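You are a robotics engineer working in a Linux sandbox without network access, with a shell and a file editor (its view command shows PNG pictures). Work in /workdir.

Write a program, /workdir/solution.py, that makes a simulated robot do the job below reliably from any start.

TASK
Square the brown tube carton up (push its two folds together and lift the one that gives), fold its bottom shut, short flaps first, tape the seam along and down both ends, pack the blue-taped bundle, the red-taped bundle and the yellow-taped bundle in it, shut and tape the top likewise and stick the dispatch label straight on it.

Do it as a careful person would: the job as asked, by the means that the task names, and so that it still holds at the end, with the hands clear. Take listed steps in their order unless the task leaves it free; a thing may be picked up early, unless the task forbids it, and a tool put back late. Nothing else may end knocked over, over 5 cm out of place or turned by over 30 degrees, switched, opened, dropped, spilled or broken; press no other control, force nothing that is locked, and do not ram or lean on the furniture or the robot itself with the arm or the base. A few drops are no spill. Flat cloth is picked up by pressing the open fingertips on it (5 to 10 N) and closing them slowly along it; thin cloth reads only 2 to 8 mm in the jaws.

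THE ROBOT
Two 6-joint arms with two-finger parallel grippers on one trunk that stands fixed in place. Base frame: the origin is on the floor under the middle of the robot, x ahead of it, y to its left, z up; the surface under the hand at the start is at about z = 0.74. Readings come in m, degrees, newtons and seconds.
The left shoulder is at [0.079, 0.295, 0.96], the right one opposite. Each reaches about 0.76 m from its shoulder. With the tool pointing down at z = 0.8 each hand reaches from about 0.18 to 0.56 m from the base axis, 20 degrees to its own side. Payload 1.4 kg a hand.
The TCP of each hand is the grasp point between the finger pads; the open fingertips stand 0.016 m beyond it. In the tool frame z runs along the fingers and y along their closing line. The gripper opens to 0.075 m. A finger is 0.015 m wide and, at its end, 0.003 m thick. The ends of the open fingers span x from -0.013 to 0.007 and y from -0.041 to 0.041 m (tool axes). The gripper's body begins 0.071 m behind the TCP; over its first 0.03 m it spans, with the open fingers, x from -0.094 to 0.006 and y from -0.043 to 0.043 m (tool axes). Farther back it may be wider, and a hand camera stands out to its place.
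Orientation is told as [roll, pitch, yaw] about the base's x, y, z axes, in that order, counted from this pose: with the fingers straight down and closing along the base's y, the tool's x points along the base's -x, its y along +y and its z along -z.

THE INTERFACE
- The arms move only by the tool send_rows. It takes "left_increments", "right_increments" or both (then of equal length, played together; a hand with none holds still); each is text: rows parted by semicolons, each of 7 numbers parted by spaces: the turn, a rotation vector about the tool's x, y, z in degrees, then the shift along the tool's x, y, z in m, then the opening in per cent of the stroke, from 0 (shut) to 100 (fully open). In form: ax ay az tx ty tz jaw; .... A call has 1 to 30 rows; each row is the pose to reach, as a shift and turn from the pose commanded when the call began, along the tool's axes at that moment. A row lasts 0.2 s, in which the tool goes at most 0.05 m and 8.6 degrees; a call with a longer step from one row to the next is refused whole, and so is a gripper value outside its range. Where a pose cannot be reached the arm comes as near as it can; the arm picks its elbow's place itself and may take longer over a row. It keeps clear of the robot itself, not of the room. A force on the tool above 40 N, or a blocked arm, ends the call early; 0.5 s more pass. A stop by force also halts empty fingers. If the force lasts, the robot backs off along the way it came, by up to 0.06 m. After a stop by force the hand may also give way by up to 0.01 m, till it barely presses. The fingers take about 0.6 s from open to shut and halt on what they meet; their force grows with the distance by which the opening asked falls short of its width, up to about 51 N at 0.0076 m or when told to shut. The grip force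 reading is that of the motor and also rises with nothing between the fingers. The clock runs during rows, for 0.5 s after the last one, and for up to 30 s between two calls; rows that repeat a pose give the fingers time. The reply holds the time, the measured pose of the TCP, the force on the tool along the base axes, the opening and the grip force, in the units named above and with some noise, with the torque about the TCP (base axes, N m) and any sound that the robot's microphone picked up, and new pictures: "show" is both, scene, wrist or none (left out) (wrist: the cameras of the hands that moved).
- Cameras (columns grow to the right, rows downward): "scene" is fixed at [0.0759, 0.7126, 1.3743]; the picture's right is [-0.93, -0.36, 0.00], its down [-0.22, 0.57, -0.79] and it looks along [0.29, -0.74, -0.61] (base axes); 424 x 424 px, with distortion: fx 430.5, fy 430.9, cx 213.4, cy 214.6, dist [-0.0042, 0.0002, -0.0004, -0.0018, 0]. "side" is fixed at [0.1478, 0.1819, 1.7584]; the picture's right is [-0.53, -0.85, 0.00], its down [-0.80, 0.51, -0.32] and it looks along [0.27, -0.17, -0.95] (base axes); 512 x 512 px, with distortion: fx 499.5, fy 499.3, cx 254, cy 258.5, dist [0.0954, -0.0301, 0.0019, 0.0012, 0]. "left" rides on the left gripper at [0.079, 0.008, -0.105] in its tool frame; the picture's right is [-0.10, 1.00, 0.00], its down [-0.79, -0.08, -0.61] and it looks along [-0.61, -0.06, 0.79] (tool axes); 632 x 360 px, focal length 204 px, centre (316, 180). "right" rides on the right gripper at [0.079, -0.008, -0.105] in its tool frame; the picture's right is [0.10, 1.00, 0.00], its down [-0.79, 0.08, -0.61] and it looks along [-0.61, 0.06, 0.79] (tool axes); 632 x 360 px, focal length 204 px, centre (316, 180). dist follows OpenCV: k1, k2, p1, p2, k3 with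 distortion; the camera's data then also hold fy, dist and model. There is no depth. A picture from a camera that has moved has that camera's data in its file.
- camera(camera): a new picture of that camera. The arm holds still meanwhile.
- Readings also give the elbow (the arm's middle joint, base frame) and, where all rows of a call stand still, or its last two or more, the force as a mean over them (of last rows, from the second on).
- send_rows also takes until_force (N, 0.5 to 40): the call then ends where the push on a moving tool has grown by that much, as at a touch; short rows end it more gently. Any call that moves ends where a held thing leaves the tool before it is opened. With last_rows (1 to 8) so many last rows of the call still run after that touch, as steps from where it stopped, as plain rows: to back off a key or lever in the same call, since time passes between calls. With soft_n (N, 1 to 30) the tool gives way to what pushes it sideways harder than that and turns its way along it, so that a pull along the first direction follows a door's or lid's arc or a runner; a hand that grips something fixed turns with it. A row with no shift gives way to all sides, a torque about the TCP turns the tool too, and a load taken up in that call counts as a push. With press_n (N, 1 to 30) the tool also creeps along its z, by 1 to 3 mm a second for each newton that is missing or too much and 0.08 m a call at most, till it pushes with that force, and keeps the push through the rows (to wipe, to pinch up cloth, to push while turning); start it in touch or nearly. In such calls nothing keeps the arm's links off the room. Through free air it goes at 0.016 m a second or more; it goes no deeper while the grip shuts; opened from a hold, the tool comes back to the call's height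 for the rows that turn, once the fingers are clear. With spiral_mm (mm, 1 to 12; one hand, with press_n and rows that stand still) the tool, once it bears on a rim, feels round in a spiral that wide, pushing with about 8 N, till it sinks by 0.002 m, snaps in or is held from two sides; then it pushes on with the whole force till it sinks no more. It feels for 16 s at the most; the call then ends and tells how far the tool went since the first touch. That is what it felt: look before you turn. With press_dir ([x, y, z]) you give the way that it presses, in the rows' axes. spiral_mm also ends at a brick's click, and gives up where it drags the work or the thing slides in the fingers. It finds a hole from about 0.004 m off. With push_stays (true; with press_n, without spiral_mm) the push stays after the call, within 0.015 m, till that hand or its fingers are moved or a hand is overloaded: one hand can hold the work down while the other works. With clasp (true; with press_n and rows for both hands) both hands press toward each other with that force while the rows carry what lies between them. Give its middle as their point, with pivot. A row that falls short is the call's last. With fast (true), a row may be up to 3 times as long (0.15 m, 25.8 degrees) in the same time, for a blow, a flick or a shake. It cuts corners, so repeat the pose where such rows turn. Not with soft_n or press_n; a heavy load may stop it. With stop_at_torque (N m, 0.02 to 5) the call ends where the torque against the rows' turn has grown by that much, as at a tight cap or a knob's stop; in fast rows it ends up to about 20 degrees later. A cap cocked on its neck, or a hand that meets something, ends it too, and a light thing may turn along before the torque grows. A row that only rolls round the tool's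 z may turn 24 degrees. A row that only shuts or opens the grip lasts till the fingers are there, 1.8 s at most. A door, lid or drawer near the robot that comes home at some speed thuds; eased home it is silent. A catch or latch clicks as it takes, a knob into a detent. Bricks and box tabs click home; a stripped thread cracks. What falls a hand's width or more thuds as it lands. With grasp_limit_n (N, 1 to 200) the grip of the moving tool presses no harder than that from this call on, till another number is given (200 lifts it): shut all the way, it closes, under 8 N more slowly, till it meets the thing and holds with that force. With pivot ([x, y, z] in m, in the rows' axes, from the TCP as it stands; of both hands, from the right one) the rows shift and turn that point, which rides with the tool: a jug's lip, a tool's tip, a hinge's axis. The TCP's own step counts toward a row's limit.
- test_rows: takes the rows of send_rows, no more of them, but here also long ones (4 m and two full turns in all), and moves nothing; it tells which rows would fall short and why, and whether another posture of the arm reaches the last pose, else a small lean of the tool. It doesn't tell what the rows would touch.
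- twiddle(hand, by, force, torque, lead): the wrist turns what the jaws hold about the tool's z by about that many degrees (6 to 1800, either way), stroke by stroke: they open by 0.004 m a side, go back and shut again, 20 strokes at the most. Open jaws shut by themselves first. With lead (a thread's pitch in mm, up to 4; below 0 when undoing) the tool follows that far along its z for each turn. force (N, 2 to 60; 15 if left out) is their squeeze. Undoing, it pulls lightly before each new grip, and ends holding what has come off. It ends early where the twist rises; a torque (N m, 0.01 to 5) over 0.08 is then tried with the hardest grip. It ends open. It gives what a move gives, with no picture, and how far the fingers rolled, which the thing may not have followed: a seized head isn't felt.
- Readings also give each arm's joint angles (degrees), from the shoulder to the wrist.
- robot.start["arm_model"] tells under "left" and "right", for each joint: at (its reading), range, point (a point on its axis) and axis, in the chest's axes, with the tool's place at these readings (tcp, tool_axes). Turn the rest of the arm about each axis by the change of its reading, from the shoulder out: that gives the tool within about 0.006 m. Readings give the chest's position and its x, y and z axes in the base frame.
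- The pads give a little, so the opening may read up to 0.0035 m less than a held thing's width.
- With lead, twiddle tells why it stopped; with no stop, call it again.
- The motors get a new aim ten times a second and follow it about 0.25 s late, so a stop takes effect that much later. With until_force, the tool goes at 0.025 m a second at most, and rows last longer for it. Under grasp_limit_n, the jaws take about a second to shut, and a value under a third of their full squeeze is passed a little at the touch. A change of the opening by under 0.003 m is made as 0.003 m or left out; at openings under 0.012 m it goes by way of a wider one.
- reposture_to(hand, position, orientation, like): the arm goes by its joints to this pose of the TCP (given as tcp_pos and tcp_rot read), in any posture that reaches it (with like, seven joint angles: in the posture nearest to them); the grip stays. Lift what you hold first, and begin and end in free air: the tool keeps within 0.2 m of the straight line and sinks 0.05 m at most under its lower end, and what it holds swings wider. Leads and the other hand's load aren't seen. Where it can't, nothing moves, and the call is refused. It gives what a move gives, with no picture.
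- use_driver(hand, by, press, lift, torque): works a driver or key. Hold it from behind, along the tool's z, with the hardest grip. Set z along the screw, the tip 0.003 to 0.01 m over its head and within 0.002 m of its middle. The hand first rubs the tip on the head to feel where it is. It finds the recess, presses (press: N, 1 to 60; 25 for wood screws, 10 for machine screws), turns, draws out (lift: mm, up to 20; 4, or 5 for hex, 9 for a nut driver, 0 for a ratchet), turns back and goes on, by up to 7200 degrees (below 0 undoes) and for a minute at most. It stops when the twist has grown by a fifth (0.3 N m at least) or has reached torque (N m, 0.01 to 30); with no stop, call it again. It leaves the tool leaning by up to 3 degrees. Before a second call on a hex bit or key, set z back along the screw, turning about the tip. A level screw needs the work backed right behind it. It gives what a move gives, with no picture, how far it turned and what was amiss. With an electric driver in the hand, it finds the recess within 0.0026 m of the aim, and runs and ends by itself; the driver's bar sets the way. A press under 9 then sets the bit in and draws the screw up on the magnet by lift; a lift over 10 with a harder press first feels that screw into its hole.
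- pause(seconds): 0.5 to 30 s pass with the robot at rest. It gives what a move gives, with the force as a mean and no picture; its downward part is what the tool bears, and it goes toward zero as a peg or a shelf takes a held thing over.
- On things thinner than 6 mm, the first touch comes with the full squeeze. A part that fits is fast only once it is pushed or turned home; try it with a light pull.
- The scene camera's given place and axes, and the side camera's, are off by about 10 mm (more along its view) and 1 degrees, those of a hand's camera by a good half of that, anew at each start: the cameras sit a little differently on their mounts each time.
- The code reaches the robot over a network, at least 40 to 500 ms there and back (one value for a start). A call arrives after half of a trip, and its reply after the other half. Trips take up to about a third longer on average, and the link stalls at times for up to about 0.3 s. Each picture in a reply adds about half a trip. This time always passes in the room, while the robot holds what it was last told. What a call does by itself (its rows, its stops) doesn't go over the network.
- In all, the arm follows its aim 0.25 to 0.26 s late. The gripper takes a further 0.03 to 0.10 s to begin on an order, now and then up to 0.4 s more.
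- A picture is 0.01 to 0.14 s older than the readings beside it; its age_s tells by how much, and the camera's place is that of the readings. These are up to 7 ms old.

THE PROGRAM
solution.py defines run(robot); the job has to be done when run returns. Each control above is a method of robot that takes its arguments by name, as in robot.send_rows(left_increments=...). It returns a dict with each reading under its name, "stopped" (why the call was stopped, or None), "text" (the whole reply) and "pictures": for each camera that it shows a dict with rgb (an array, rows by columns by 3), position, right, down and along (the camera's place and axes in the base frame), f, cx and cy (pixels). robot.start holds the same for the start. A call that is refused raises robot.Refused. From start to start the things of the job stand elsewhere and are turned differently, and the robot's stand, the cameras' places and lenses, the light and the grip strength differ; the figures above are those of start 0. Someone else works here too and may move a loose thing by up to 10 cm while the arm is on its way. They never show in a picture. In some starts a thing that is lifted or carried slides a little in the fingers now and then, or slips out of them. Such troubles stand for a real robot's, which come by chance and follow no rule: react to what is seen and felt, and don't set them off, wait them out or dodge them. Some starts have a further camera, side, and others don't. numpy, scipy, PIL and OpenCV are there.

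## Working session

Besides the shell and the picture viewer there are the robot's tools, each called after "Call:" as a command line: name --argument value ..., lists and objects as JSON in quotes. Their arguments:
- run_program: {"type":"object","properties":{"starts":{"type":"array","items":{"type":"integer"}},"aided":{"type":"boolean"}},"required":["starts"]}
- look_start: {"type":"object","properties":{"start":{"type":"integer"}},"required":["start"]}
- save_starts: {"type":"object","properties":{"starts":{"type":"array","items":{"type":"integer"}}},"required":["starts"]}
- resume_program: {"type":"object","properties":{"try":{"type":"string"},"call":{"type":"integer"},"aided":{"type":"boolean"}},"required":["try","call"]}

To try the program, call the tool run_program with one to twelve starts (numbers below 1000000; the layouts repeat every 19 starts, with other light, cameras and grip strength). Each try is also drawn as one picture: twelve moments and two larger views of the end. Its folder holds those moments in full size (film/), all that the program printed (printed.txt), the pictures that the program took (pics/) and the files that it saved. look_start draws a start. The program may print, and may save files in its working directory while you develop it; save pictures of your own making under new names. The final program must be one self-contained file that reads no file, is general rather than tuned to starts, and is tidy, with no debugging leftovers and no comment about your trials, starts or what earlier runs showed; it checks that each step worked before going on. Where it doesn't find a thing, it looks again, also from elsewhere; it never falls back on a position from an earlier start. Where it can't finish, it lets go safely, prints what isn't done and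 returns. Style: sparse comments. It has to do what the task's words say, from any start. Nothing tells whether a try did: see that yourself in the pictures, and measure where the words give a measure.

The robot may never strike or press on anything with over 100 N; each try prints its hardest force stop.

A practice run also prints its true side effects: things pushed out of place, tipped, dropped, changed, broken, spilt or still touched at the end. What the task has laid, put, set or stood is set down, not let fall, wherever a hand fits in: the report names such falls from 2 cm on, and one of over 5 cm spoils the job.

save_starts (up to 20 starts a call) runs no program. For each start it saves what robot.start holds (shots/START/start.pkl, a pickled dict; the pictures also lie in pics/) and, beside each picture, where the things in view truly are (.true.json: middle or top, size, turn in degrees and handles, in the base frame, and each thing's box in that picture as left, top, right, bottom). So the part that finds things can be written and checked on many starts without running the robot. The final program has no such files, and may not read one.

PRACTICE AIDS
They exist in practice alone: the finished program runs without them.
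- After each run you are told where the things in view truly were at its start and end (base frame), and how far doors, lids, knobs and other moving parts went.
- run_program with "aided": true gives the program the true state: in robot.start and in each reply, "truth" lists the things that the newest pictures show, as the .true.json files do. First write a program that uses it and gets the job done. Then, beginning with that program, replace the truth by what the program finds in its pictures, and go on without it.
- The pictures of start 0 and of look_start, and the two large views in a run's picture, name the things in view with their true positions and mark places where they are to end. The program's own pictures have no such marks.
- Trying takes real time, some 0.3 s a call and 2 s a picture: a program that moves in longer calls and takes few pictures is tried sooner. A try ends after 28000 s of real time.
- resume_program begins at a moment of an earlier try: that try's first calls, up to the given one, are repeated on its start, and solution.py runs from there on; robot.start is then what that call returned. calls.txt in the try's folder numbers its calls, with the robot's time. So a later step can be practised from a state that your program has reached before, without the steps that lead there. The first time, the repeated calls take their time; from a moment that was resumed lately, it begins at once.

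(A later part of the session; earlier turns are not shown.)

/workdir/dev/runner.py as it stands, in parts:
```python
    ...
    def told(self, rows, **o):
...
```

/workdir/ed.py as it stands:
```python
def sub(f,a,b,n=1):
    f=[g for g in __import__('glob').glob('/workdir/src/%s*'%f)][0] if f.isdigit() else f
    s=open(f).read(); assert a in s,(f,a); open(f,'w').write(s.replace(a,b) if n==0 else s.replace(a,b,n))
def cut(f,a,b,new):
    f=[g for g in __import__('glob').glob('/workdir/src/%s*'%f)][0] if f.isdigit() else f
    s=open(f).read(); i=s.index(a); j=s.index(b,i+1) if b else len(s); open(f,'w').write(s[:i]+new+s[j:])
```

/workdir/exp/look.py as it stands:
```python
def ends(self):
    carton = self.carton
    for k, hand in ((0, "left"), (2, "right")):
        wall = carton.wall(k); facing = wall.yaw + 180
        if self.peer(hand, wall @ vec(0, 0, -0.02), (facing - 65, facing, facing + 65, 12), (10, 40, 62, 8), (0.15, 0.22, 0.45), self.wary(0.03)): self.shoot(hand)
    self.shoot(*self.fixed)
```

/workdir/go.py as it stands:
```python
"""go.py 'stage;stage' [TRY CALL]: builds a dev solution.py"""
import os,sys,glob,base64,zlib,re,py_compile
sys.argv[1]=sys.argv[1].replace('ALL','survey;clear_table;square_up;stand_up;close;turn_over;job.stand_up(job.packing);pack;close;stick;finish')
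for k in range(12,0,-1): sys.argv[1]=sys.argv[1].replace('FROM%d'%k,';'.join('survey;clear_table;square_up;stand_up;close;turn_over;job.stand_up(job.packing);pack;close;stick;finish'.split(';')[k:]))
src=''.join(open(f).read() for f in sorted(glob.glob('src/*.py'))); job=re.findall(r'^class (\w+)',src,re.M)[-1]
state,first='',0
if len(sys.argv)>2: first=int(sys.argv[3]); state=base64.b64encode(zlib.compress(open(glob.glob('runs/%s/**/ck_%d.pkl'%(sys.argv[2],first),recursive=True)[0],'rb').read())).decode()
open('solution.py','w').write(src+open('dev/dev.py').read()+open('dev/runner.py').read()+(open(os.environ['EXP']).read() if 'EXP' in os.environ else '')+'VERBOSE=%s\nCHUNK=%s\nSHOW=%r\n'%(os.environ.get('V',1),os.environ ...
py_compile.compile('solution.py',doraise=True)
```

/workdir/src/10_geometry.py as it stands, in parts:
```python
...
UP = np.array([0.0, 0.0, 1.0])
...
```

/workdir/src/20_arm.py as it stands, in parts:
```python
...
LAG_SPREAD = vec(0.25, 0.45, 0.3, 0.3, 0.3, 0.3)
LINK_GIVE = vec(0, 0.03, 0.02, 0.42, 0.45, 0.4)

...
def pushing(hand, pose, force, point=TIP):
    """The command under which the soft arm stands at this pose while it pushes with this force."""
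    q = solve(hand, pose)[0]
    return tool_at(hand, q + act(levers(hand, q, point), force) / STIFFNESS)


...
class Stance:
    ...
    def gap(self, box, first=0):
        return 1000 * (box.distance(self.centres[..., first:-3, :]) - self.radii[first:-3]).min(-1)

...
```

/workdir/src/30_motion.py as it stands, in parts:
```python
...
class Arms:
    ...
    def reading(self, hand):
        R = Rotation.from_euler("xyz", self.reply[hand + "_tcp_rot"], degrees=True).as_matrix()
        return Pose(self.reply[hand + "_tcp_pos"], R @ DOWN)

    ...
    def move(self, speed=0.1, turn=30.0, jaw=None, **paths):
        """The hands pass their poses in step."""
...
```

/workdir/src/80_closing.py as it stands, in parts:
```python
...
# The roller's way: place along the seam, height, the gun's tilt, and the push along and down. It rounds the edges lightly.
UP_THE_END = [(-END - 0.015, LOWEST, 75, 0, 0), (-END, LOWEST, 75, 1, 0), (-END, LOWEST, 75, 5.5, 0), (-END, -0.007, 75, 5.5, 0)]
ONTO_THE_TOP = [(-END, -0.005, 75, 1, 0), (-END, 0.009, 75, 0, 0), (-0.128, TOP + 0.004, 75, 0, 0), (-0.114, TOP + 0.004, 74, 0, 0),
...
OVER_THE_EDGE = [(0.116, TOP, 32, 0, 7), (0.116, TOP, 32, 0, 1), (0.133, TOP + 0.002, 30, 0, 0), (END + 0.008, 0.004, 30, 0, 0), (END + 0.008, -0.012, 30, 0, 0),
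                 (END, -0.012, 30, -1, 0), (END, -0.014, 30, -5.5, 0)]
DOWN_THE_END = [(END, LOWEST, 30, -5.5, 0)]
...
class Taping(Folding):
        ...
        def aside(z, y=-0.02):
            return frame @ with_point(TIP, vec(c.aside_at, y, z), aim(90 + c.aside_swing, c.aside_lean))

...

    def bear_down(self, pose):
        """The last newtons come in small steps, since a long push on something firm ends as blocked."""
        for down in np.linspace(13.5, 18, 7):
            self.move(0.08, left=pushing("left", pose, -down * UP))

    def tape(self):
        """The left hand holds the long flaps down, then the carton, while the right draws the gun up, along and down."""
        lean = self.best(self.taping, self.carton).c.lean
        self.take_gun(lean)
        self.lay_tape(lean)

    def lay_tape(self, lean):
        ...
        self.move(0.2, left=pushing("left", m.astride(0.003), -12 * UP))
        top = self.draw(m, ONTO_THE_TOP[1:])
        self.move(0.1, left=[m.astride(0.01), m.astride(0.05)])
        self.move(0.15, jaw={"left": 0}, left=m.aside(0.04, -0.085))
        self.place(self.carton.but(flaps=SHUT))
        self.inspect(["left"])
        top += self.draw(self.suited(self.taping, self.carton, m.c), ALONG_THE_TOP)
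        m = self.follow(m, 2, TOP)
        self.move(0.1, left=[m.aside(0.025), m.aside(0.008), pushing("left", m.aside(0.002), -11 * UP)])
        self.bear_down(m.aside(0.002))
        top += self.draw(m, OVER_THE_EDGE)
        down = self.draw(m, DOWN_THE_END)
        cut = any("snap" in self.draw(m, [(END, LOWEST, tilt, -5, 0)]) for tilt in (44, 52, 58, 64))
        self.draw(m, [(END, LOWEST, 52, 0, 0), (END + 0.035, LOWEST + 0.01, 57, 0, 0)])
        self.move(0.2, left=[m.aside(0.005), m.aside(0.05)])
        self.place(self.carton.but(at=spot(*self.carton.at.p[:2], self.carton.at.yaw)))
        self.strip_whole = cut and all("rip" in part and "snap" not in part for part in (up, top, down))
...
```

```bash
cd /workdir && cat > /tmp/e.py <<'E'
from ed import *
cut('80',"    def bear_down","    def tape(self",'''    def bear_down(self, pose):
        """The left hand presses as hard as its soft arm can without counting as blocked."""
        self.move(0.08, left=pushing("left", pose, -11 * UP))
        room = min(np.divide(MOST_BEYOND, self.told["left"].gap(self.reading("left"))))
        self.move(0.08, left=pushing("left", pose, -min(11 * room, 20) * UP))

''')
sub('20',"LINK_GIVE =","MOST_BEYOND = (0.115, 21.0)\nLINK_GIVE =")
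sub('80',', pushing("left", m.aside(0.002), -11 * UP)])','])')
sub('80','75, 5.5, 0)','75, 5.2, 0)',0)
sub('80','30, -5.5, 0)','30, -5.2, 0)',0)
E
./py /tmp/e.py && EXP=exp/look.py CHUNK=6 python3 go.py 'setattr(job,"firmness",1);job.lay_tape(-5.35);ends(job)' 107_start4 366
```

```text
(no output)
```

Call:
resume_program --try "107_start4" --call 366 --aided true

```text
start 4: the program ran to its end; ended at 763 s after 80 calls; force stops 0; side effects: none; picture: runs/122_start4/film.png
truly, at the start (base frame, m): brown tube carton middle [0.343, -0.011, 0.742], turned -71.0 degrees; blue-taped bundle middle [0.445, 0.186, 0.758], turned -94.0 degrees; brown tube carton inside top [0.301, -0.025, 0.823], turned -71.0 degrees; red-taped bundle middle [0.477, 0.265, 0.758], turned -89.0 degrees; yellow-taped bundle middle [0.498, 0.382, 0.758], turned 109.0 degrees; dispatch label middle [0.705, -0.185, 0.815], turned -101.0 degrees; brown tube carton front bottom flap middle [0.256, -0.04, 0.742], turned to 0.0 degrees (shut 90.0, open 0.0); brown tube carton left bottom flap middle [0.247, -0.001, 0.748], turned to 0.0 degrees (shut 90.0, open 0.0); brown tube carton left wall middle [0.33, 0.027, 0.748], turned to 2.0 degrees (shut 90.0, open 0.0); brown tube carton back bottom flap middle [0.308, -0.192, 0.751], turned to 0.0 degrees (shut 90.0, open 0.0); brown tube carton back wall middle [0.394, -0.162, 0.751], turned to 178.0 degrees (shut 90.0, open 0.0); brown tube carton left top flap middle [0.413, 0.055, 0.748], turned to 0.0 degrees (shut 90.0, open 0.0); brown tube carton front top flap middle [0.429, 0.019, 0.742], turned to 0.0 degrees (shut 90.0, open 0.0); brown tube carton back top flap middle [0.481, -0.133, 0.751], turned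 to 0.0 degrees (shut 90.0, open 0.0); blue tape gun middle [0.443, -0.398, 0.769], turned 5.0 degrees
truly, at the end (base frame, m): brown tube carton middle [0.408, -0.164, 0.871], turned -24.0 degrees; blue-taped bundle middle [0.421, 0.499, 0.758], turned -107.0 degrees; brown tube carton inside top [0.441, -0.09, 0.916], turned -24.0 degrees; red-taped bundle middle [0.431, 0.582, 0.758], turned -108.0 degrees; yellow-taped bundle middle [0.437, 0.666, 0.758], turned -108.0 degrees; dispatch label middle [0.705, -0.185, 0.815], turned -101.0 degrees; brown tube carton right bottom flap middle [0.516, -0.123, 0.918], turned to 90.0 degrees (shut 90.0, open 0.0); brown tube carton left bottom flap middle [0.368, -0.057, 0.918], turned to 90.0 degrees (shut 90.0, open 0.0); brown tube carton left wall middle [0.331, -0.04, 0.871], turned to 89.8 degrees (shut 90.0, open 0.0); brown tube carton front bottom flap middle [0.425, -0.127, 0.922], turned to 90.1 degrees (shut 90.0, open 0.0); brown tube carton right wall middle [0.553, -0.14, 0.871], turned to 89.8 degrees (shut 90.0, open 0.0); brown tube carton back bottom flap middle [0.459, -0.052, 0.922], turned to 90.3 degrees (shut 90.0, open 0.0); brown tube carton left top flap middle [0.331, -0.04, 0.784], turned to 1.1 degrees (shut 90.0, open 0.0); brown tube carton back wall middle [0.476, -0.015, 0.871], turned to 90.2 degrees (shut 90.0, open 0.0); brown tube carton right top flap middle [0.552, -0.14, 0.784], turned to 0.8 degrees (shut 90.0, open 0.0); brown tube carton front top flap middle [0.408, -0.164, 0.78], turned to 0.5 degrees (shut 90.0, open 0.0)
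truly, parts that move: brown tube carton front bottom flap turns from 90 (shut) to 0 (open) degrees: 0 at the start, 0 to 90.3 on the way, 90.1 at the end; brown tube carton left bottom flap turns from 90 (shut) to 0 (open) degrees: 0 at the start, 0 to 90 on the way, 90 at the end; brown tube carton left wall turns from 90 (shut) to 0 (open) degrees: 2 at the start, 2 to 89.8 on the way, 89.8 at the end; brown tube carton back bottom flap turns from 90 (shut) to 0 (open) degrees: 0 at the start, 0 to 90.3 on the way, 90.3 at the end; brown tube carton back wall turns from 90 (shut) to 0 (open) degrees: 178 at the start, 90.2 to 178 on the way, 90.2 at the end; brown tube carton left top flap turns from 90 (shut) to 0 (open) degrees: 0 at the start, 0 to 1.2 on the way, 1.1 at the end; brown tube carton front top flap turns from 90 (shut) to 0 (open) degrees: 0 at the start, 0 to 1.4 on the way, 0.5 at the end; brown tube carton back top flap turns from 90 (shut) to 0 (open) degrees: 0 at the start, -0.4 to 0.7 on the way, 0.7 at the end
```

```bash
cd /workdir && ./tl | tail -n +8 | head -c 6000
```

```text
 384 L[391 -65 925.9] f[1.1 -0.4 -12.2] w26.0 bb90
 385 L[392 -67 925.6] f[1.2 -0.3 -12.5] w26.0 
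 386 L[393 -64 923.9] f[0.4 0.3 -14.3] w26.0 
 387 [-157 1 -37] h75 | est [-155 -1 -43] h75 | f[0.1 -0.3 -0.3] 
 388 [-137 0 -48] h74 | est [-134 -2 -53] h75 | f[0.8 -0.5 -1. ] 
>> rip
 389 [-137 0 -48] h74 | est [-129 -3 -55] h76 | f[4.1 -0.8 -1.7] 
>> rip
 390 [-137 2 -34] h78 | est [-112 0 -40] h79 | f[4.4 -0. 0.7] car(408 -164 871 -24)
>> rip
 391 [-136 1 -11] h78 | est [-112 0 -18] h79 | f[4.5 0.5 1.1] 
 392 [-131 -4 8] h74 | est [-131 -5 1] h75 | f[0.6 -0.1 -1.4] 
 393 L[370 -56 925.5] f[-0.6 0.7 -11. ] w26.0 
 394 [-127 0 27] h73 | est [-130 1 20] h75 | f[0.3 0.1 -0.6] 
 395 [-102 1 16] h73 | est [-105 2 9] h74 | f[-0. -0.3 -1. ] 
>> rip
 396 [-100 2 14] h73 | est [-104 4 6] h75 | f[0.1 -0.1 -5.2] 
 397 [-94 2 14] h73 | est [-94 2 5] h74 | f[-0. -0.2 -8.4] 
>> rip
 398 [-54 1 13] h71 | est [-56 3 5] h73 | f[0.5 0.6 -6.8] 
>> rip
 399 [-16 3 13] h70 | est [-18 5 5] h72 | f[0.5 0.2 -6.6] 
 400 L[373 -53 971.3] f[-0.5 0.3 0.6] w26.0 
 401 L[458 1 961.4] f[-0.4 0.6 0.7] w0.0 
 404 inspect True C(0.434 -0.083 155.1) c91 f[90 90 90 89] share [0.97] n 432 true(0.408 -0.164 0.871 -24.0)
>> rip
 405 [2 2 13] h64 | est [6 6 5] h66 | f[-0.3 -1. -8.1] 
>> rip
 406 [23 2 13] h59 | est [25 5 5] h61 | f[-0.4 -0.4 -7.7] 
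>> rip
 407 [46 3 14] h54 | est [48 8 5] h55 | f[-0.7 -0.8 -8. ] 
>> rip
 408 [66 0 13] h47 | est [66 7 5] h48 | f[-0.9 -1.2 -8. ] 
>> rip
 409 [88 -1 14] h40 | est [89 7 6] h42 | f[-2.4 -2.3 -8.7] 
>> rip
 410 [103 -1 13] h35 | est [102 7 6] h36 | f[-2.3 -2. -8.3] 
 411 L[442 -65 930.0] f[-0.4 -0.4 -2. ] w0.0 
 412 L[442 -66 924.9] f[-0.2 -0.4 -12.6] w0.0 
 413 L[444 -65 923.0] f[-0.1 -0.4 -16.3] w0.0 
 414 [114 -5 22] h30 | est [113 4 14] h32 | f[-0.3 -0.4 -5.6] 
 415 [124 -8 21] h30 | est [121 1 15] h32 | f[0.6 0.9 0.3] 
 416 [148 -14 11] h29 | est [144 -4 6] h30 | f[1. 1.5 0.5] 
 417 [134 -8 -3] h28 | est [131 2 -8] h30 | f[-2.4 -1. -1.7] 
>> rip
 418 [134 -6 -5] h27 | est [127 4 -9] h29 | f[-4.6 0.3 -0.4] 
>> rip
 419 [134 -7 -42] h27 | est [128 4 -46] h29 | f[-4. 0.7 0.1] 
 420 [135 -7 -51] h28 | est [128 4 -53] h29 | f[-4.3 0.5 -0.1] 
 421 [134 -9 -52] h36 | est [128 1 -55] h37 | f[-4.2 0.9 -0.1] 
 422 [135 -8 -50] h42 | est [128 2 -53] h43 | f[-3.9 0.7 -0.1] 
>> snap
 423 [136 -10 -49] h50 | est [129 1 -53] h50 | f[-1.8 3.9 3.3] 
 424 [143 -11 -52] h52 | est [143 -2 -56] h53 | f[1.4 2.6 2. ] 
 425 [174 -12 -40] h56 | est [172 -2 -44] h57 | f[0.1 0.6 -0.2] 
 426 L[432 -62 965.1] f[0. 1.6 1.1] w0.0 
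 439 inspect True C(0.435 -0.079 156.8) c89 f[90 89 90 90] share [0.89] n 433 true(0.408 -0.164 0.871 -24.0)
 439 taped True 
```

```bash
cd /workdir && ls && wc -l src/*.py && ls runs | tail -5 && ls runs/122_start4/pics | tail -8
```

```text
__pycache__
col.py
crop.py
cs.py
dev
dry.py
ed.py
exp
feas.py
fing.py
fitk.py
gfit.py
gfit2.py
go.py
lay.py
lg
lib.py
mk.sh
mont.py
old
ov.py
p.py
pics
plan.py
py
reg.py
rs.py
runs
shots
sm.py
solution.py
src
start0
study.py
study2.py
sv.py
t.py
t0.py
t1.py
t2.py
t3.py
tl
tl.py
v
   197 src/10_geometry.py
   174 src/20_arm.py
   161 src/30_motion.py
   221 src/40_sight.py
   138 src/50_things.py
   228 src/60_looking.py
   315 src/65_planning.py
   267 src/70_opening.py
   340 src/80_closing.py
   253 src/90_packing.py
    16 src/95_run.py
  2310 total
118_start4
119_start4
120_start4
121_start4
122_start4
491_left.json
491_left.png
494_right.json
494_right.png
495_scene.json
495_scene.png
496_side.json
496_side.png
```

```bash
cd /workdir && cat src/10_geometry.py src/20_arm.py src/30_motion.py
```

```text
"""Squares a tube carton up, tapes its bottom, packs three bundles, tapes its top and labels it."""
import math
import re
from types import SimpleNamespace

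import cv2
import numpy as np
from scipy.spatial.transform import Rotation


class Trouble(Exception):
    """A step did not work."""


# ---------------------------------------------------------------- geometry (metres and degrees; all of it takes arrays)

UP = np.array([0.0, 0.0, 1.0])
TABLE = 0.74


def vec(*parts):
    return np.stack(np.broadcast_arrays(*parts), -1).astype(float)


def column(*values):
    """Moments of a motion, laid across the candidates of a search."""
    return np.array(values, float)[:, None]


def norm(v):
    return np.linalg.norm(v, axis=-1)


def unit(v):
    return v / (norm(v)[..., None] + 1e-12)


def sin(deg):
    return np.sin(np.radians(deg))


def cos(deg):
    return np.cos(np.radians(deg))


def wrap(deg, period=360.0):
    return (deg + period / 2) % period - period / 2


def heading(v):
    return np.degrees(np.arctan2(v[..., 1], v[..., 0]))


def least(*scores):
    """For each candidate, its worst score over all moments; a little less where others are nearly as bad."""
    scores = np.array(np.broadcast_arrays(*[s.min(0) if np.ndim(s) > 1 else s for s in scores]))
    return scores.min(0) - 2.5 * np.log(np.exp((scores.min(0) - scores) / 2.5).sum(0))


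def spin(axis, deg):
    R = np.zeros(np.shape(deg) + (3, 3))
    i, j = (axis + 1) % 3, (axis + 2) % 3
    R[..., axis, axis] = 1
    R[..., i, i] = R[..., j, j] = cos(deg)
    R[..., j, i] = sin(deg)
    R[..., i, j] = -R[..., j, i]
    return R


def rx(deg):
    return spin(0, deg)


def ry(deg):
    return spin(1, deg)


def rz(deg):
    return spin(2, deg)


def act(R, v):
    v = np.asarray(v, float)
    return v @ R.T if R.ndim == 2 else np.einsum("...ij,...j->...i", R, v)


def flip(R):
    return np.swapaxes(R, -1, -2)


def rotvec(R):
    return Rotation.from_matrix(np.array(R).reshape(-1, 3, 3)).as_rotvec(degrees=True).reshape(R.shape[:-1])


def from_rotvec(v):
    return Rotation.from_rotvec(np.array(v, float).reshape(-1, 3), degrees=True).as_matrix().reshape(np.shape(v) + (3,))


class Pose:
    def __init__(self, p=(0, 0, 0), R=np.eye(3)):
        self.p, self.R = np.asarray(p, float), np.asarray(R, float)

    def __matmul__(self, other):
        if isinstance(other, Pose):
            return Pose(self @ other.p, self.R @ other.R)
        return act(self.R, other) + self.p

    def listed(self):
        shape = np.broadcast_shapes(self.p.shape[:-1], self.R.shape[:-2])
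        places = np.broadcast_to(self.p, shape + (3,)).reshape(-1, 3)
        return [Pose(p, R) for p, R in zip(places, np.broadcast_to(self.R, shape + (3, 3)).reshape(-1, 3, 3))]

    def inv(self):
        return Pose(-act(flip(self.R), self.p), flip(self.R))

    def moved(self, x=0.0, y=0.0, z=0.0):
        return Pose(self.p + vec(x, y, z), self.R)

    def along(self, x=0.0, y=0.0, z=0.0):
        return Pose(self @ vec(x, y, z), self.R)

    def turned(self, R):
        return Pose(self.p, self.R @ R)

    def blend(self, other, share):
        share = np.asarray(share, float)[..., None]
        return Pose(self.p + share * (other.p - self.p), self.R @ from_rotvec(share * rotvec(flip(self.R) @ other.R)))

    def gap(self, other):
        return norm(other.p - self.p), norm(rotvec(flip(self.R) @ other.R))

    @property
    def yaw(self):
        return heading(self.R[..., 0])


def spot(x, y, yaw, z=TABLE):
    return Pose(vec(x, y, z), rz(yaw))


def stacked(poses):
    return Pose([pose.p for pose in poses], [pose.R for pose in poses])


def nudge(values):
    return Pose(values[:3], from_rotvec(values[3:6]))


class Box:
    def __init__(self, pose, low, high):
        self.pose, self.half = pose.along(*np.add(low, high) / 2), np.subtract(high, low) / 2

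    def distance(self, points):
        """From points, which run along their last axis but one, to the box; negative inside."""
        x, y, z = (points[..., k] - np.float32(self.pose.p[..., k, None]) for k in range(3))
        R, half = np.float32(self.pose.R)[..., None], np.float32(self.half)
        a, b, c = (np.abs(x * R[..., 0, k, :] + y * R[..., 1, k, :] + z * R[..., 2, k, :]) - half[k] for k in range(3))
        outside = np.sqrt(np.maximum(a, 0) ** 2 + np.maximum(b, 0) ** 2 + np.maximum(c, 0) ** 2)
        return outside + np.minimum(np.maximum(np.maximum(a, b), c), 0)

    def points(self, count=(2, 2, 2)):
        grid = vec(*np.meshgrid(*[np.linspace(-h, h, n) if n > 1 else [0] for h, n in zip(self.half, count)])).reshape(-1, 3)
        return self.pose.p[..., None, :] + grid @ flip(self.pose.R)

    def hit(self, origin, rays):
        """How far each ray gets before it enters the box."""
        start, rays = self.pose.inv() @ origin, rays @ self.pose.R + 1e-9
        a, b = (-self.half - start) / rays, (self.half - start) / rays
        near, far = np.minimum(a, b).max(-1), np.maximum(a, b).min(-1)
        return np.where((near < far) & (near > 0), near, np.inf)


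def spans(ranges):
    """A range is (low, wished, high[, weight]) or a fixed value. Gives the free ones' columns, and a way to name values."""
    free = {name: (*r, 4.0)[:4] for name, r in ranges.items() if isinstance(r, tuple)}
    return *np.array(list(free.values()), float).T, lambda values: SimpleNamespace(**{**ranges, **dict(zip(free, values))})


def search(score, enough=25.0, effort=1, **ranges):
    """Values whose scores are all good and that stay near the wished ones."""
    low, wished, high, weight, named = spans(ranges)
    rng = np.random.default_rng(1)
    count = 40 * len(low) * effort
    trials = np.vstack([np.clip(wished, low, high), rng.uniform(low, high, (2 * count, len(low)))])
    kept = np.zeros((0, len(low) + 2))
    for step in range(5 + 2 * effort):
        scores = np.array([np.broadcast_to(part, len(trials)) for part in score(named(trials.T))])
        worth = np.where(scores > 0, -enough * np.expm1(-2 * np.abs(scores) / enough), 3 * scores).sum(0)
        worth -= (2 * (trials - wished) / (high - low + 1e-9)) ** 2 @ weight
        kept = np.vstack([kept, np.column_stack([trials, scores.min(0), worth])])
        kept = kept[np.argsort(-kept[:, -1])[:count // 10]]
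        a, b, c = kept[rng.integers(len(kept), size=(3, count)), :-2]
        noise = rng.normal(size=a.shape) * (high - low) * 0.12 * 0.7 ** step
        trials = np.clip(a + 0.5 * (b - c) + noise * (rng.random(a.shape) < 0.5), low, high)
    best = named(kept[0, :-2])
    best.ease = kept[0, -2]
    return best


# ---------------------------------------------------------------- the arms' build

HANDS = ("left", "right")
OTHER = {"left": "right", "right": "left"}
ROOT = {"left": vec(0.06, 0.3, 0.96), "right": vec(0.06, -0.3, 0.96)}
UPPER, FORE, FORE_BEND = 0.264, math.hypot(0.245, 0.06), math.atan2(0.06, 0.245)
WRIST_LINK, WRIST_TO_TCP = 0.074, vec(0.044, 0, 0.1663)
LOW, HIGH = vec(-148, -88, 2, -88, -88, -118), vec(148, 118, 175, 88, 88, 118)
DOWN = np.diag([-1.0, 1.0, -1.0])
STROKE = 0.075

# Points of the tool: the fingertips, the fingers' straight edge, the camera's front.
TIP, EDGE, LENS = vec(-0.002, 0, 0.016), vec(0.007, 0, -0.012), vec(0.085, 0, -0.103)

STIFFNESS = np.radians([80, 80, 80, 11, 10, 10])
FRICTION_LAG = vec(0.2, 0.42, 0.1, 0.15, 0.17, 0.18)
LAG_SPREAD = vec(0.25, 0.45, 0.3, 0.3, 0.3, 0.3)
MOST_BEYOND = (0.115, 21.0)
LINK_GIVE = vec(0, 0.03, 0.02, 0.42, 0.45, 0.4)


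def aim(yaw, lean=0.0, roll=0.0):
    """Fingers down with the camera behind them, leant toward the heading yaw, then rolled about themselves."""
    return rz(yaw) @ ry(-lean) @ DOWN @ rz(roll)


def with_point(point, place, R):
    """The tool's pose that has one of its points at a place."""
    return Pose(place - act(R, point), R)


def forward(hand, q):
    """The tool's pose, and a point and the axis of each joint."""
    R1 = rz(q[..., 0])
    R3 = R1 @ ry(q[..., 1] + q[..., 2] - 90)
    R4 = R3 @ ry(q[..., 3])
    R = R4 @ rz(q[..., 4]) @ rx(q[..., 5]) @ ry(90)
    shoulder = ROOT[hand] + 0.02 * R1[..., 0]
    elbow = shoulder + UPPER * (R1 @ ry(q[..., 1]))[..., 2]
    knuckle = elbow + R3 @ vec(0.245, 0, 0.06)
    wrist = knuckle + WRIST_LINK * R4[..., 0]
    points = np.stack([shoulder - 0.02 * R1[..., 0], shoulder, elbow, knuckle, wrist, wrist], -2)
    axes = np.stack([R1[..., 2], R1[..., 1], R1[..., 1], R1[..., 1], R4[..., 2], R[..., 2]], -2)
    return Pose(wrist + R @ WRIST_TO_TCP, R), points, axes


def tool_at(hand, q):
    return forward(hand, q)[0]


def solve(hand, pose):
    """The joint angles for a pose, and the reach that is left."""
    wx, wy, wz = np.moveaxis(pose.p - pose.R @ WRIST_TO_TCP - ROOT[hand], -1, 0)
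    q1 = np.arctan2(wy, wx)
    c, s = np.cos(q1), np.sin(q1)
    across = [c * pose.R[..., 1, k] - s * pose.R[..., 0, k] for k in range(3)]
    pitch = np.arctan2(-pose.R[..., 2, 2], c * pose.R[..., 0, 2] + s * pose.R[..., 1, 2])
    r = np.hypot(wx, wy) - 0.02 - WRIST_LINK * np.cos(pitch)
    z = wz + WRIST_LINK * np.sin(pitch)
    d = np.hypot(r, z)
    bend = np.arccos(np.clip((d * d - UPPER ** 2 - FORE ** 2) / (2 * UPPER * FORE), -1, 0.995))
    q2 = np.arctan2(r, z) - np.arctan2(FORE * np.sin(bend), UPPER + FORE * np.cos(bend))
    q3 = bend + FORE_BEND
    q = vec(q1, q2, q3, pitch - q2 - q3 + math.pi / 2, np.arcsin(np.clip(across[2], -1, 1)), np.arctan2(across[0], across[1]))
    return wrap(np.degrees(q)), UPPER + FORE - 0.004 - d


def levers(hand, q, point):
    """The joint torques for a unit force along each base axis at a point of the tool."""
    tool, points, axes = forward(hand, q)
    return np.cross(axes, (tool @ point)[..., None, :] - points)


def pushing(hand, pose, force, point=TIP):
    """The command under which the soft arm stands at this pose while it pushes with this force."""
    q = solve(hand, pose)[0]
    return tool_at(hand, q + act(levers(hand, q, point), force) / STIFFNESS)


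def sag(hand, q):
    """How far the links bend under their own weight, which the readings do not show."""
    tool, points, axes = forward(hand, q)
    middles = (points[..., 1:5, :] + points[..., 2:, :]) / 2
    centres = np.concatenate([middles, (tool @ vec(-0.03, 0, -0.1))[..., None, :]], -2)
    weights = np.triu(np.tile(vec(13.7, 9.8, 4.5, 3.9, 8.8), (6, 1)), -1)
    arms = np.cross(axes[..., None, :], centres[..., None, :, :] - points[..., None, :])[..., 2]
    return -(arms * weights).sum(-1) * LINK_GIVE


# ---------------------------------------------------------------- room to move

FINGER = np.array([(-0.003, 0, 0.009, 0.007), (-0.008, 0.001, -0.008, 0.011), (-0.022, 0.004, -0.026, 0.014),
                   (-0.044, 0.008, -0.045, 0.015), (-0.010, 0.008, -0.050, 0.015), (-0.080, 0.013, -0.058, 0.012)])
HAND = np.array([(x, y, -0.086, 0.016) for x in (-0.079, -0.044, -0.009) for y in (-0.034, 0.034)]
                + [(-0.044, 0, -0.125, 0.034), (0.04, 0, -0.122, 0.01), (0.087, 0, -0.113, 0.019)])
WRIST = np.array([(0.074, 0, 0, 0.036), (0.08, 0, 0.03, 0.03), (0.071, 0, 0.065, 0.037)])
FOREARM = np.array([(0.248, 0, 0.057, 0.05), (0.2, 0, 0.062, 0.043), (0.15, 0, 0.066, 0.037), (0.1, 0, 0.06, 0.038), (0.032, 0, 0.054, 0.066)])
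UPPER_ARM = np.array([(0, 0, 0.26, 0.047), (0, 0, 0.18, 0.058), (0, 0, 0.1, 0.055), (0, 0, 0.03, 0.06)])
FINGERS, GRIPPER = 2 * len(FINGER), 2 * len(FINGER) + len(HAND)
NOTHING = np.zeros((0, 4))
ARM_GAP = 0.008
SWEEP = vec(7, 7, 6, 4.5, 3.5, 2)
TABLE_TOP = Box(Pose(), (-1, -2, TABLE - 1), (2, 2, TABLE))
TRUNK = [Box(Pose(), (-0.06, -0.41, 0.775), (0.18, 0.41, 0.835)), Box(Pose(), (-0.082, -0.035, 0.8), (-0.012, 0.035, 1.8))] + [
    Box(Pose(root), (-0.05, -0.05, -0.13), (0.05, 0.05, 0.04)) for root in ROOT.values()]


class Stance:
    """An arm at some joint angles, as balls that fill its fingers, its hand, what it holds and its links."""

    def __init__(self, hand, q, jaw=0.0, held=NOTHING, reach=1.0):
        self.hand, self.q, self.reach = hand, q, reach
        tool, points, _ = forward(hand, q)
        finger, base = FINGER + vec(0, jaw * STROKE / 200, 0, 0), rz(q[..., 0])
        links = [(tool.p, tool.R, np.vstack([finger, finger * vec(1, -1, 1, 1), HAND, held])),
                 (points[..., 3, :], base @ ry(q[..., 1:4].sum(-1) - 90), WRIST),
                 (points[..., 2, :], base @ ry(q[..., 1:3].sum(-1) - 90), FOREARM), (points[..., 1, :], base @ ry(q[..., 1]), UPPER_ARM)]
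        centres = np.concatenate([p[..., None, :] + balls[:, :3] @ flip(R) for p, R, balls in links], -2)
        self.centres = np.moveaxis(np.ascontiguousarray(np.moveaxis(centres, -1, 0), np.float32), 0, -1)
        self.radii = np.float32(np.concatenate([balls[:, 3] for _, _, balls in links]))

    def gap(self, box, first=0):
        return 1000 * (box.distance(self.centres[..., first:-3, :]) - self.radii[first:-3]).min(-1)

    def apart(self, other):
        a, b = np.ascontiguousarray(self.centres), other.centres
        squares = (a * a).sum(-1)[..., None] + (b * b).sum(-1)[..., None, :] - 2 * a @ np.ascontiguousarray(flip(b))
        gaps = np.sqrt(np.abs(squares)) - (self.radii[:, None] + other.radii)
        return 1000 * (gaps.reshape(*gaps.shape[:-2], -1).min(-1) - ARM_GAP)


def route(clearance, a, b, gap):
    """Joint angles that lead from a to b clear of everything, or None. A tree of short legs grows from each end."""
    rng, ends = np.random.default_rng(gap), [(q, clearance(q) - 2) for q in (a, b)]

    def far(u, v):
        return norm((u - v) * SWEEP)

    def free(q):
        return clearance(q) > np.minimum(gap, np.minimum(*[there + 0.1 * far(q, end) for end, there in ends]))

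    def open_between(u, v):
        return free(np.linspace(u, v, 2 + int(far(u, v) / 6))).all()

    def back(nodes, parents, k):
        return [nodes[k], *back(nodes, parents, parents[k])] if k else [nodes[0]]

    def tightened(way):
        ahead, way = [point for u, v in zip(way, way[1:]) for point in ((u + v) / 2, v)], way[:1]
        while ahead:
            skip = next((n for n in range(len(ahead) - 1, 0, -1) if open_between(way[-1], ahead[n])), 0)
            way, ahead = [*way, ahead[skip]], ahead[skip + 1:]
        return way

    if open_between(a, b):
        return [a, b]
    trees = [(a[None], [0]), (b[None], [0])]
    for step in range(160):
        (nodes, parents), (others, _) = trees[step % 2], trees[1 - step % 2]
        wanted = np.arange(len(others))[-16:]
        strays = np.vstack([nodes, others])[rng.integers(len(nodes) + len(others), size=32)] + rng.normal(size=(32, 6)) * rng.choice((30, 90), (32, 1)) / SWEEP
        aims = np.vstack([others[wanted], strays])
        nearest = far(aims[:, None], nodes).argmin(1)
        length = far(aims, nodes[nearest])
        legs = nodes[nearest] + (aims - nodes[nearest]) * (np.minimum(1, 90 / (length + 1e-9)) * column(*np.arange(1, 16) / 15))[..., None]
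        reached = np.cumprod(free(legs), 0).sum(0)
        for k in np.flatnonzero(((reached == 15) & (length < 90))[:len(wanted)]):
            way = back(nodes, parents, nearest[k])[::-1] + back(*trees[1 - step % 2], wanted[k])
            return tightened(tightened(tightened(way)[::-1])[::-1])[::-1 if step % 2 else 1]
        grown = np.flatnonzero(reached > 2)
        trees[step % 2] = np.vstack([nodes, legs[reached[grown] - 1, grown]]), [*parents, *nearest[grown]]
    return None


# ---------------------------------------------------------------- motion

class Arms:
    """Moves the arms in true coordinates: the joints' offsets are taken off orders and put on readings."""

    def __init__(self, robot):
        self.robot, self.reply = robot, robot.start
        self.offset = {hand: np.zeros(6) for hand in HANDS}
        self.told = {hand: self.reading(hand) for hand in HANDS}
        self.jaw = {hand: min(100.0, 100 * self.width(hand) / STROKE) for hand in HANDS}
        self.held = {hand: NOTHING for hand in HANDS}
        self.load = {hand: (0.0, TIP) for hand in HANDS}
        self.adrift, self.sounds = set(HANDS), []
        self.boxes = {"trunk": TRUNK}

    def reading(self, hand):
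        R = Rotation.from_euler("xyz", self.reply[hand + "_tcp_rot"], degrees=True).as_matrix()
        return Pose(self.reply[hand + "_tcp_pos"], R @ DOWN)

    def width(self, hand):
        return self.reply[hand + "_width"]

    def true_joints(self, hand, pose):
        q = solve(hand, pose)[0] + self.offset[hand]
        return q + sag(hand, q)

    def hold(self, hand, grip=Pose(), balls=NOTHING, weight=0.0):
        """Notes what the hand carries: the tool's pose and some balls, both in the thing's axes."""
        self.held[hand] = np.column_stack([grip.inv() @ balls[:, :3], balls[:, 3]])
        self.load[hand] = (weight, grip.inv() @ vec(0, 0, 0.025))

    def give(self, hand, q):
        weight, middle = self.load[hand]
        return act(levers(hand, q, middle), weight * UP) / STIFFNESS

    def orders(self, hand, path):
        """What to command for a path; each joint is aimed a little beyond its goal, to make up for its friction."""
        before, lag = self.true_joints(hand, self.reading(hand)), 0.0
        for q in [solve(hand, pose)[0] for part in path for pose in part.listed()]:
            before, lag = q, np.clip(lag + 6 * (q - before), -1, 1)
            yield tool_at(hand, np.clip(q + lag * FRICTION_LAG + self.give(hand, q) - sag(hand, q) - self.offset[hand], LOW + 0.5, HIGH - 0.5))

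    def tool(self, hand):
        return tool_at(hand, self.true_joints(hand, self.reading(hand)))

    def aimed_joints(self, hand):
        q = self.true_joints(hand, self.told[hand])
        return q - self.give(hand, q)

    def aimed(self, hand):
        return tool_at(hand, self.aimed_joints(hand))

    def felt(self, hand, point=TIP):
        """The force with which that point of the tool pushes, from how far the joints give."""
        q = self.true_joints(hand, self.reading(hand))
        give = (self.aimed_joints(hand) - q) / LAG_SPREAD
        return np.linalg.lstsq(levers(hand, q, point) / (STIFFNESS * LAG_SPREAD)[:, None], give, rcond=None)[0]

    def stance(self, hand, pose=None, jaw=0.0, held=NOTHING):
        if pose is None:
            return Stance(hand, self.true_joints(hand, self.reading(hand)), self.jaw[hand], self.held[hand])
        q, reach = solve(hand, pose)
        return Stance(hand, q, jaw, held, reach)

    def obstacles(self, *without):
        return [box for name, group in self.boxes.items() if name not in without for box in group]

    def ease(self, *stances, beside=None, touch=(), avoid=(), without=()):
        """The least gap in mm, where a degree to a joint's limit counts as three; the fingers may touch some boxes."""
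        boxes = self.obstacles("carton", *without)
        scores = [stances[0].apart(other) for other in (*stances[1:], beside) if other]
        for s in stances:
            q = s.q - self.offset[s.hand]
            scores += [5 + 3 * np.minimum(q - LOW, HIGH - q).min(-1), 4 + 1500 * s.reach]
            scores += [s.gap(box) for box in (*boxes, *avoid)] + [s.gap(box, FINGERS) for box in (TABLE_TOP, *touch)]
        return least(*scores)

    def send(self, rows, **options):
        count = len(next(iter(rows.values())))
        for first in range(0, count, 30):
            parts, texts = {hand: todo[first:first + 30] for hand, todo in rows.items()}, {}
            for hand, part in parts.items():
                steps = self.told[hand].inv() @ stacked([pose for pose, _ in part])
                texts[hand + "_increments"] = ";".join("%.3f %.3f %.3f %.5f %.5f %.5f %.1f" % (*turn, *shift, jaw)
                                                       for turn, shift, (_, jaw) in zip(rotvec(steps.R), steps.p, part))
            self.reply = self.robot.send_rows(**texts, **options)
            self.sounds += re.findall(r"\w+", "".join(re.findall("heard:(.*)", self.reply["text"])))
            for hand, part in parts.items():
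                self.told[hand], self.jaw[hand] = part[-1]
            if self.reply["stopped"] or "out of reach" in self.reply["text"]:
                self.told.update({hand: self.reading(hand) for hand in rows})
                self.adrift.update(rows)
                raise Trouble("a move was cut short (%s)" % (self.reply["stopped"] or "out of reach"))

    def move(self, speed=0.1, turn=30.0, jaw=None, **paths):
        """The hands pass their poses in step."""
        paths = {hand: [self.told[hand], *self.orders(hand, path if isinstance(path, list) else [path])] for hand, path in paths.items()}
        rows = {hand: [] for hand in paths}
        for k in range(1, max(map(len, paths.values()))):
            legs = {hand: (path[min(k, len(path)) - 1], path[min(k, len(path) - 1)]) for hand, path in paths.items()}
            far, turned = np.max([a.gap(b) for a, b in legs.values()], 0)
            count = max(1, math.ceil(5 * max(far / speed, turned / turn)))
            for hand, (a, b) in legs.items():
                opening = (jaw or {}).get(hand, self.jaw[hand])
                rows[hand] += [(pose, opening) for pose in a.blend(b, np.arange(1, count + 1) / count).listed()]
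        self.send(rows)

    def grip(self, hand, jaw, force=200):
        if jaw != self.jaw[hand]:
            self.send({hand: [(self.told[hand], jaw)]}, grasp_limit_n=force)

    def exact(self, tolerance=0.0012, speed=0.05, **poses):
        """Brings the tools closely to their poses in free air."""
        for _ in range(3):
            if poses:
                self.move(speed, **poses)
            poses = {hand: pose for hand, pose in poses.items() if (np.abs(self.tool(hand).p - pose.p) > tolerance).any()}

    def feel_table(self, **poses):
        """Presses fingertips lightly on the table. Gives for each hand how much higher than reckoned it meets it."""
        self.move(0.05, **{hand: [pose.moved(z=0.008), pushing(hand, pose, -3 * UP)] for hand, pose in poses.items()})
        errors = {hand: (self.tool(hand) @ TIP - pose @ TIP)[2] for hand, pose in poses.items()}
        return {hand: error if error > -0.007 else 0.0 for hand, error in errors.items()}

    def anchor(self, hand):
        """After a stop the commanded pose is known only roughly; an absolute order settles it."""
        try:
            self.reply = self.robot.reposture_to(hand=hand, position=list(self.reply[hand + "_tcp_pos"]),
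                                                 orientation=list(self.reply[hand + "_tcp_rot"]),
                                                 like=list(self.reply[hand + "_joint angles"]))
            self.adrift.discard(hand)
        except self.robot.Refused:
            pass

    def go(self, hand, goal, speed=0.24, without=()):
        """Travels to a pose round whatever is in the way."""
        if hand in self.adrift:
            self.told[hand] = self.reading(hand)
            self.anchor(hand)
        other = self.stance(OTHER[hand])
        boxes = [TABLE_TOP, *self.obstacles(*without)]

        def clearance(q):
            s, read = Stance(hand, q, self.jaw[hand], self.held[hand]), q - self.offset[hand]
            return np.min([6 * np.minimum(read - LOW, HIGH - read).min(-1), s.apart(other)] + [s.gap(box) for box in boxes], 0)

        for gap in (25, 12, 4):
            way = route(clearance, self.stance(hand).q, solve(hand, goal)[0], gap)
            if way:
                break
        else:
            raise Trouble("no way for the %s hand" % hand)
        poses, speed = [], min(speed, 0.15) if self.load[hand][0] else speed
        for a, b in zip(way, way[1:]):
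            fine = np.linspace(a, b, 21)
            far, turned = 20 * np.max(tool_at(hand, fine[:-1]).gap(tool_at(hand, fine[1:])), 1)
            count = max(1, math.ceil(max(far / 0.19, turned / 33) / speed))
            poses += [tool_at(hand, np.linspace(a, b, count + 1)[1:]), tool_at(hand, b)]
        self.move(0.245, 42, **{hand: poses[:-1]})
```

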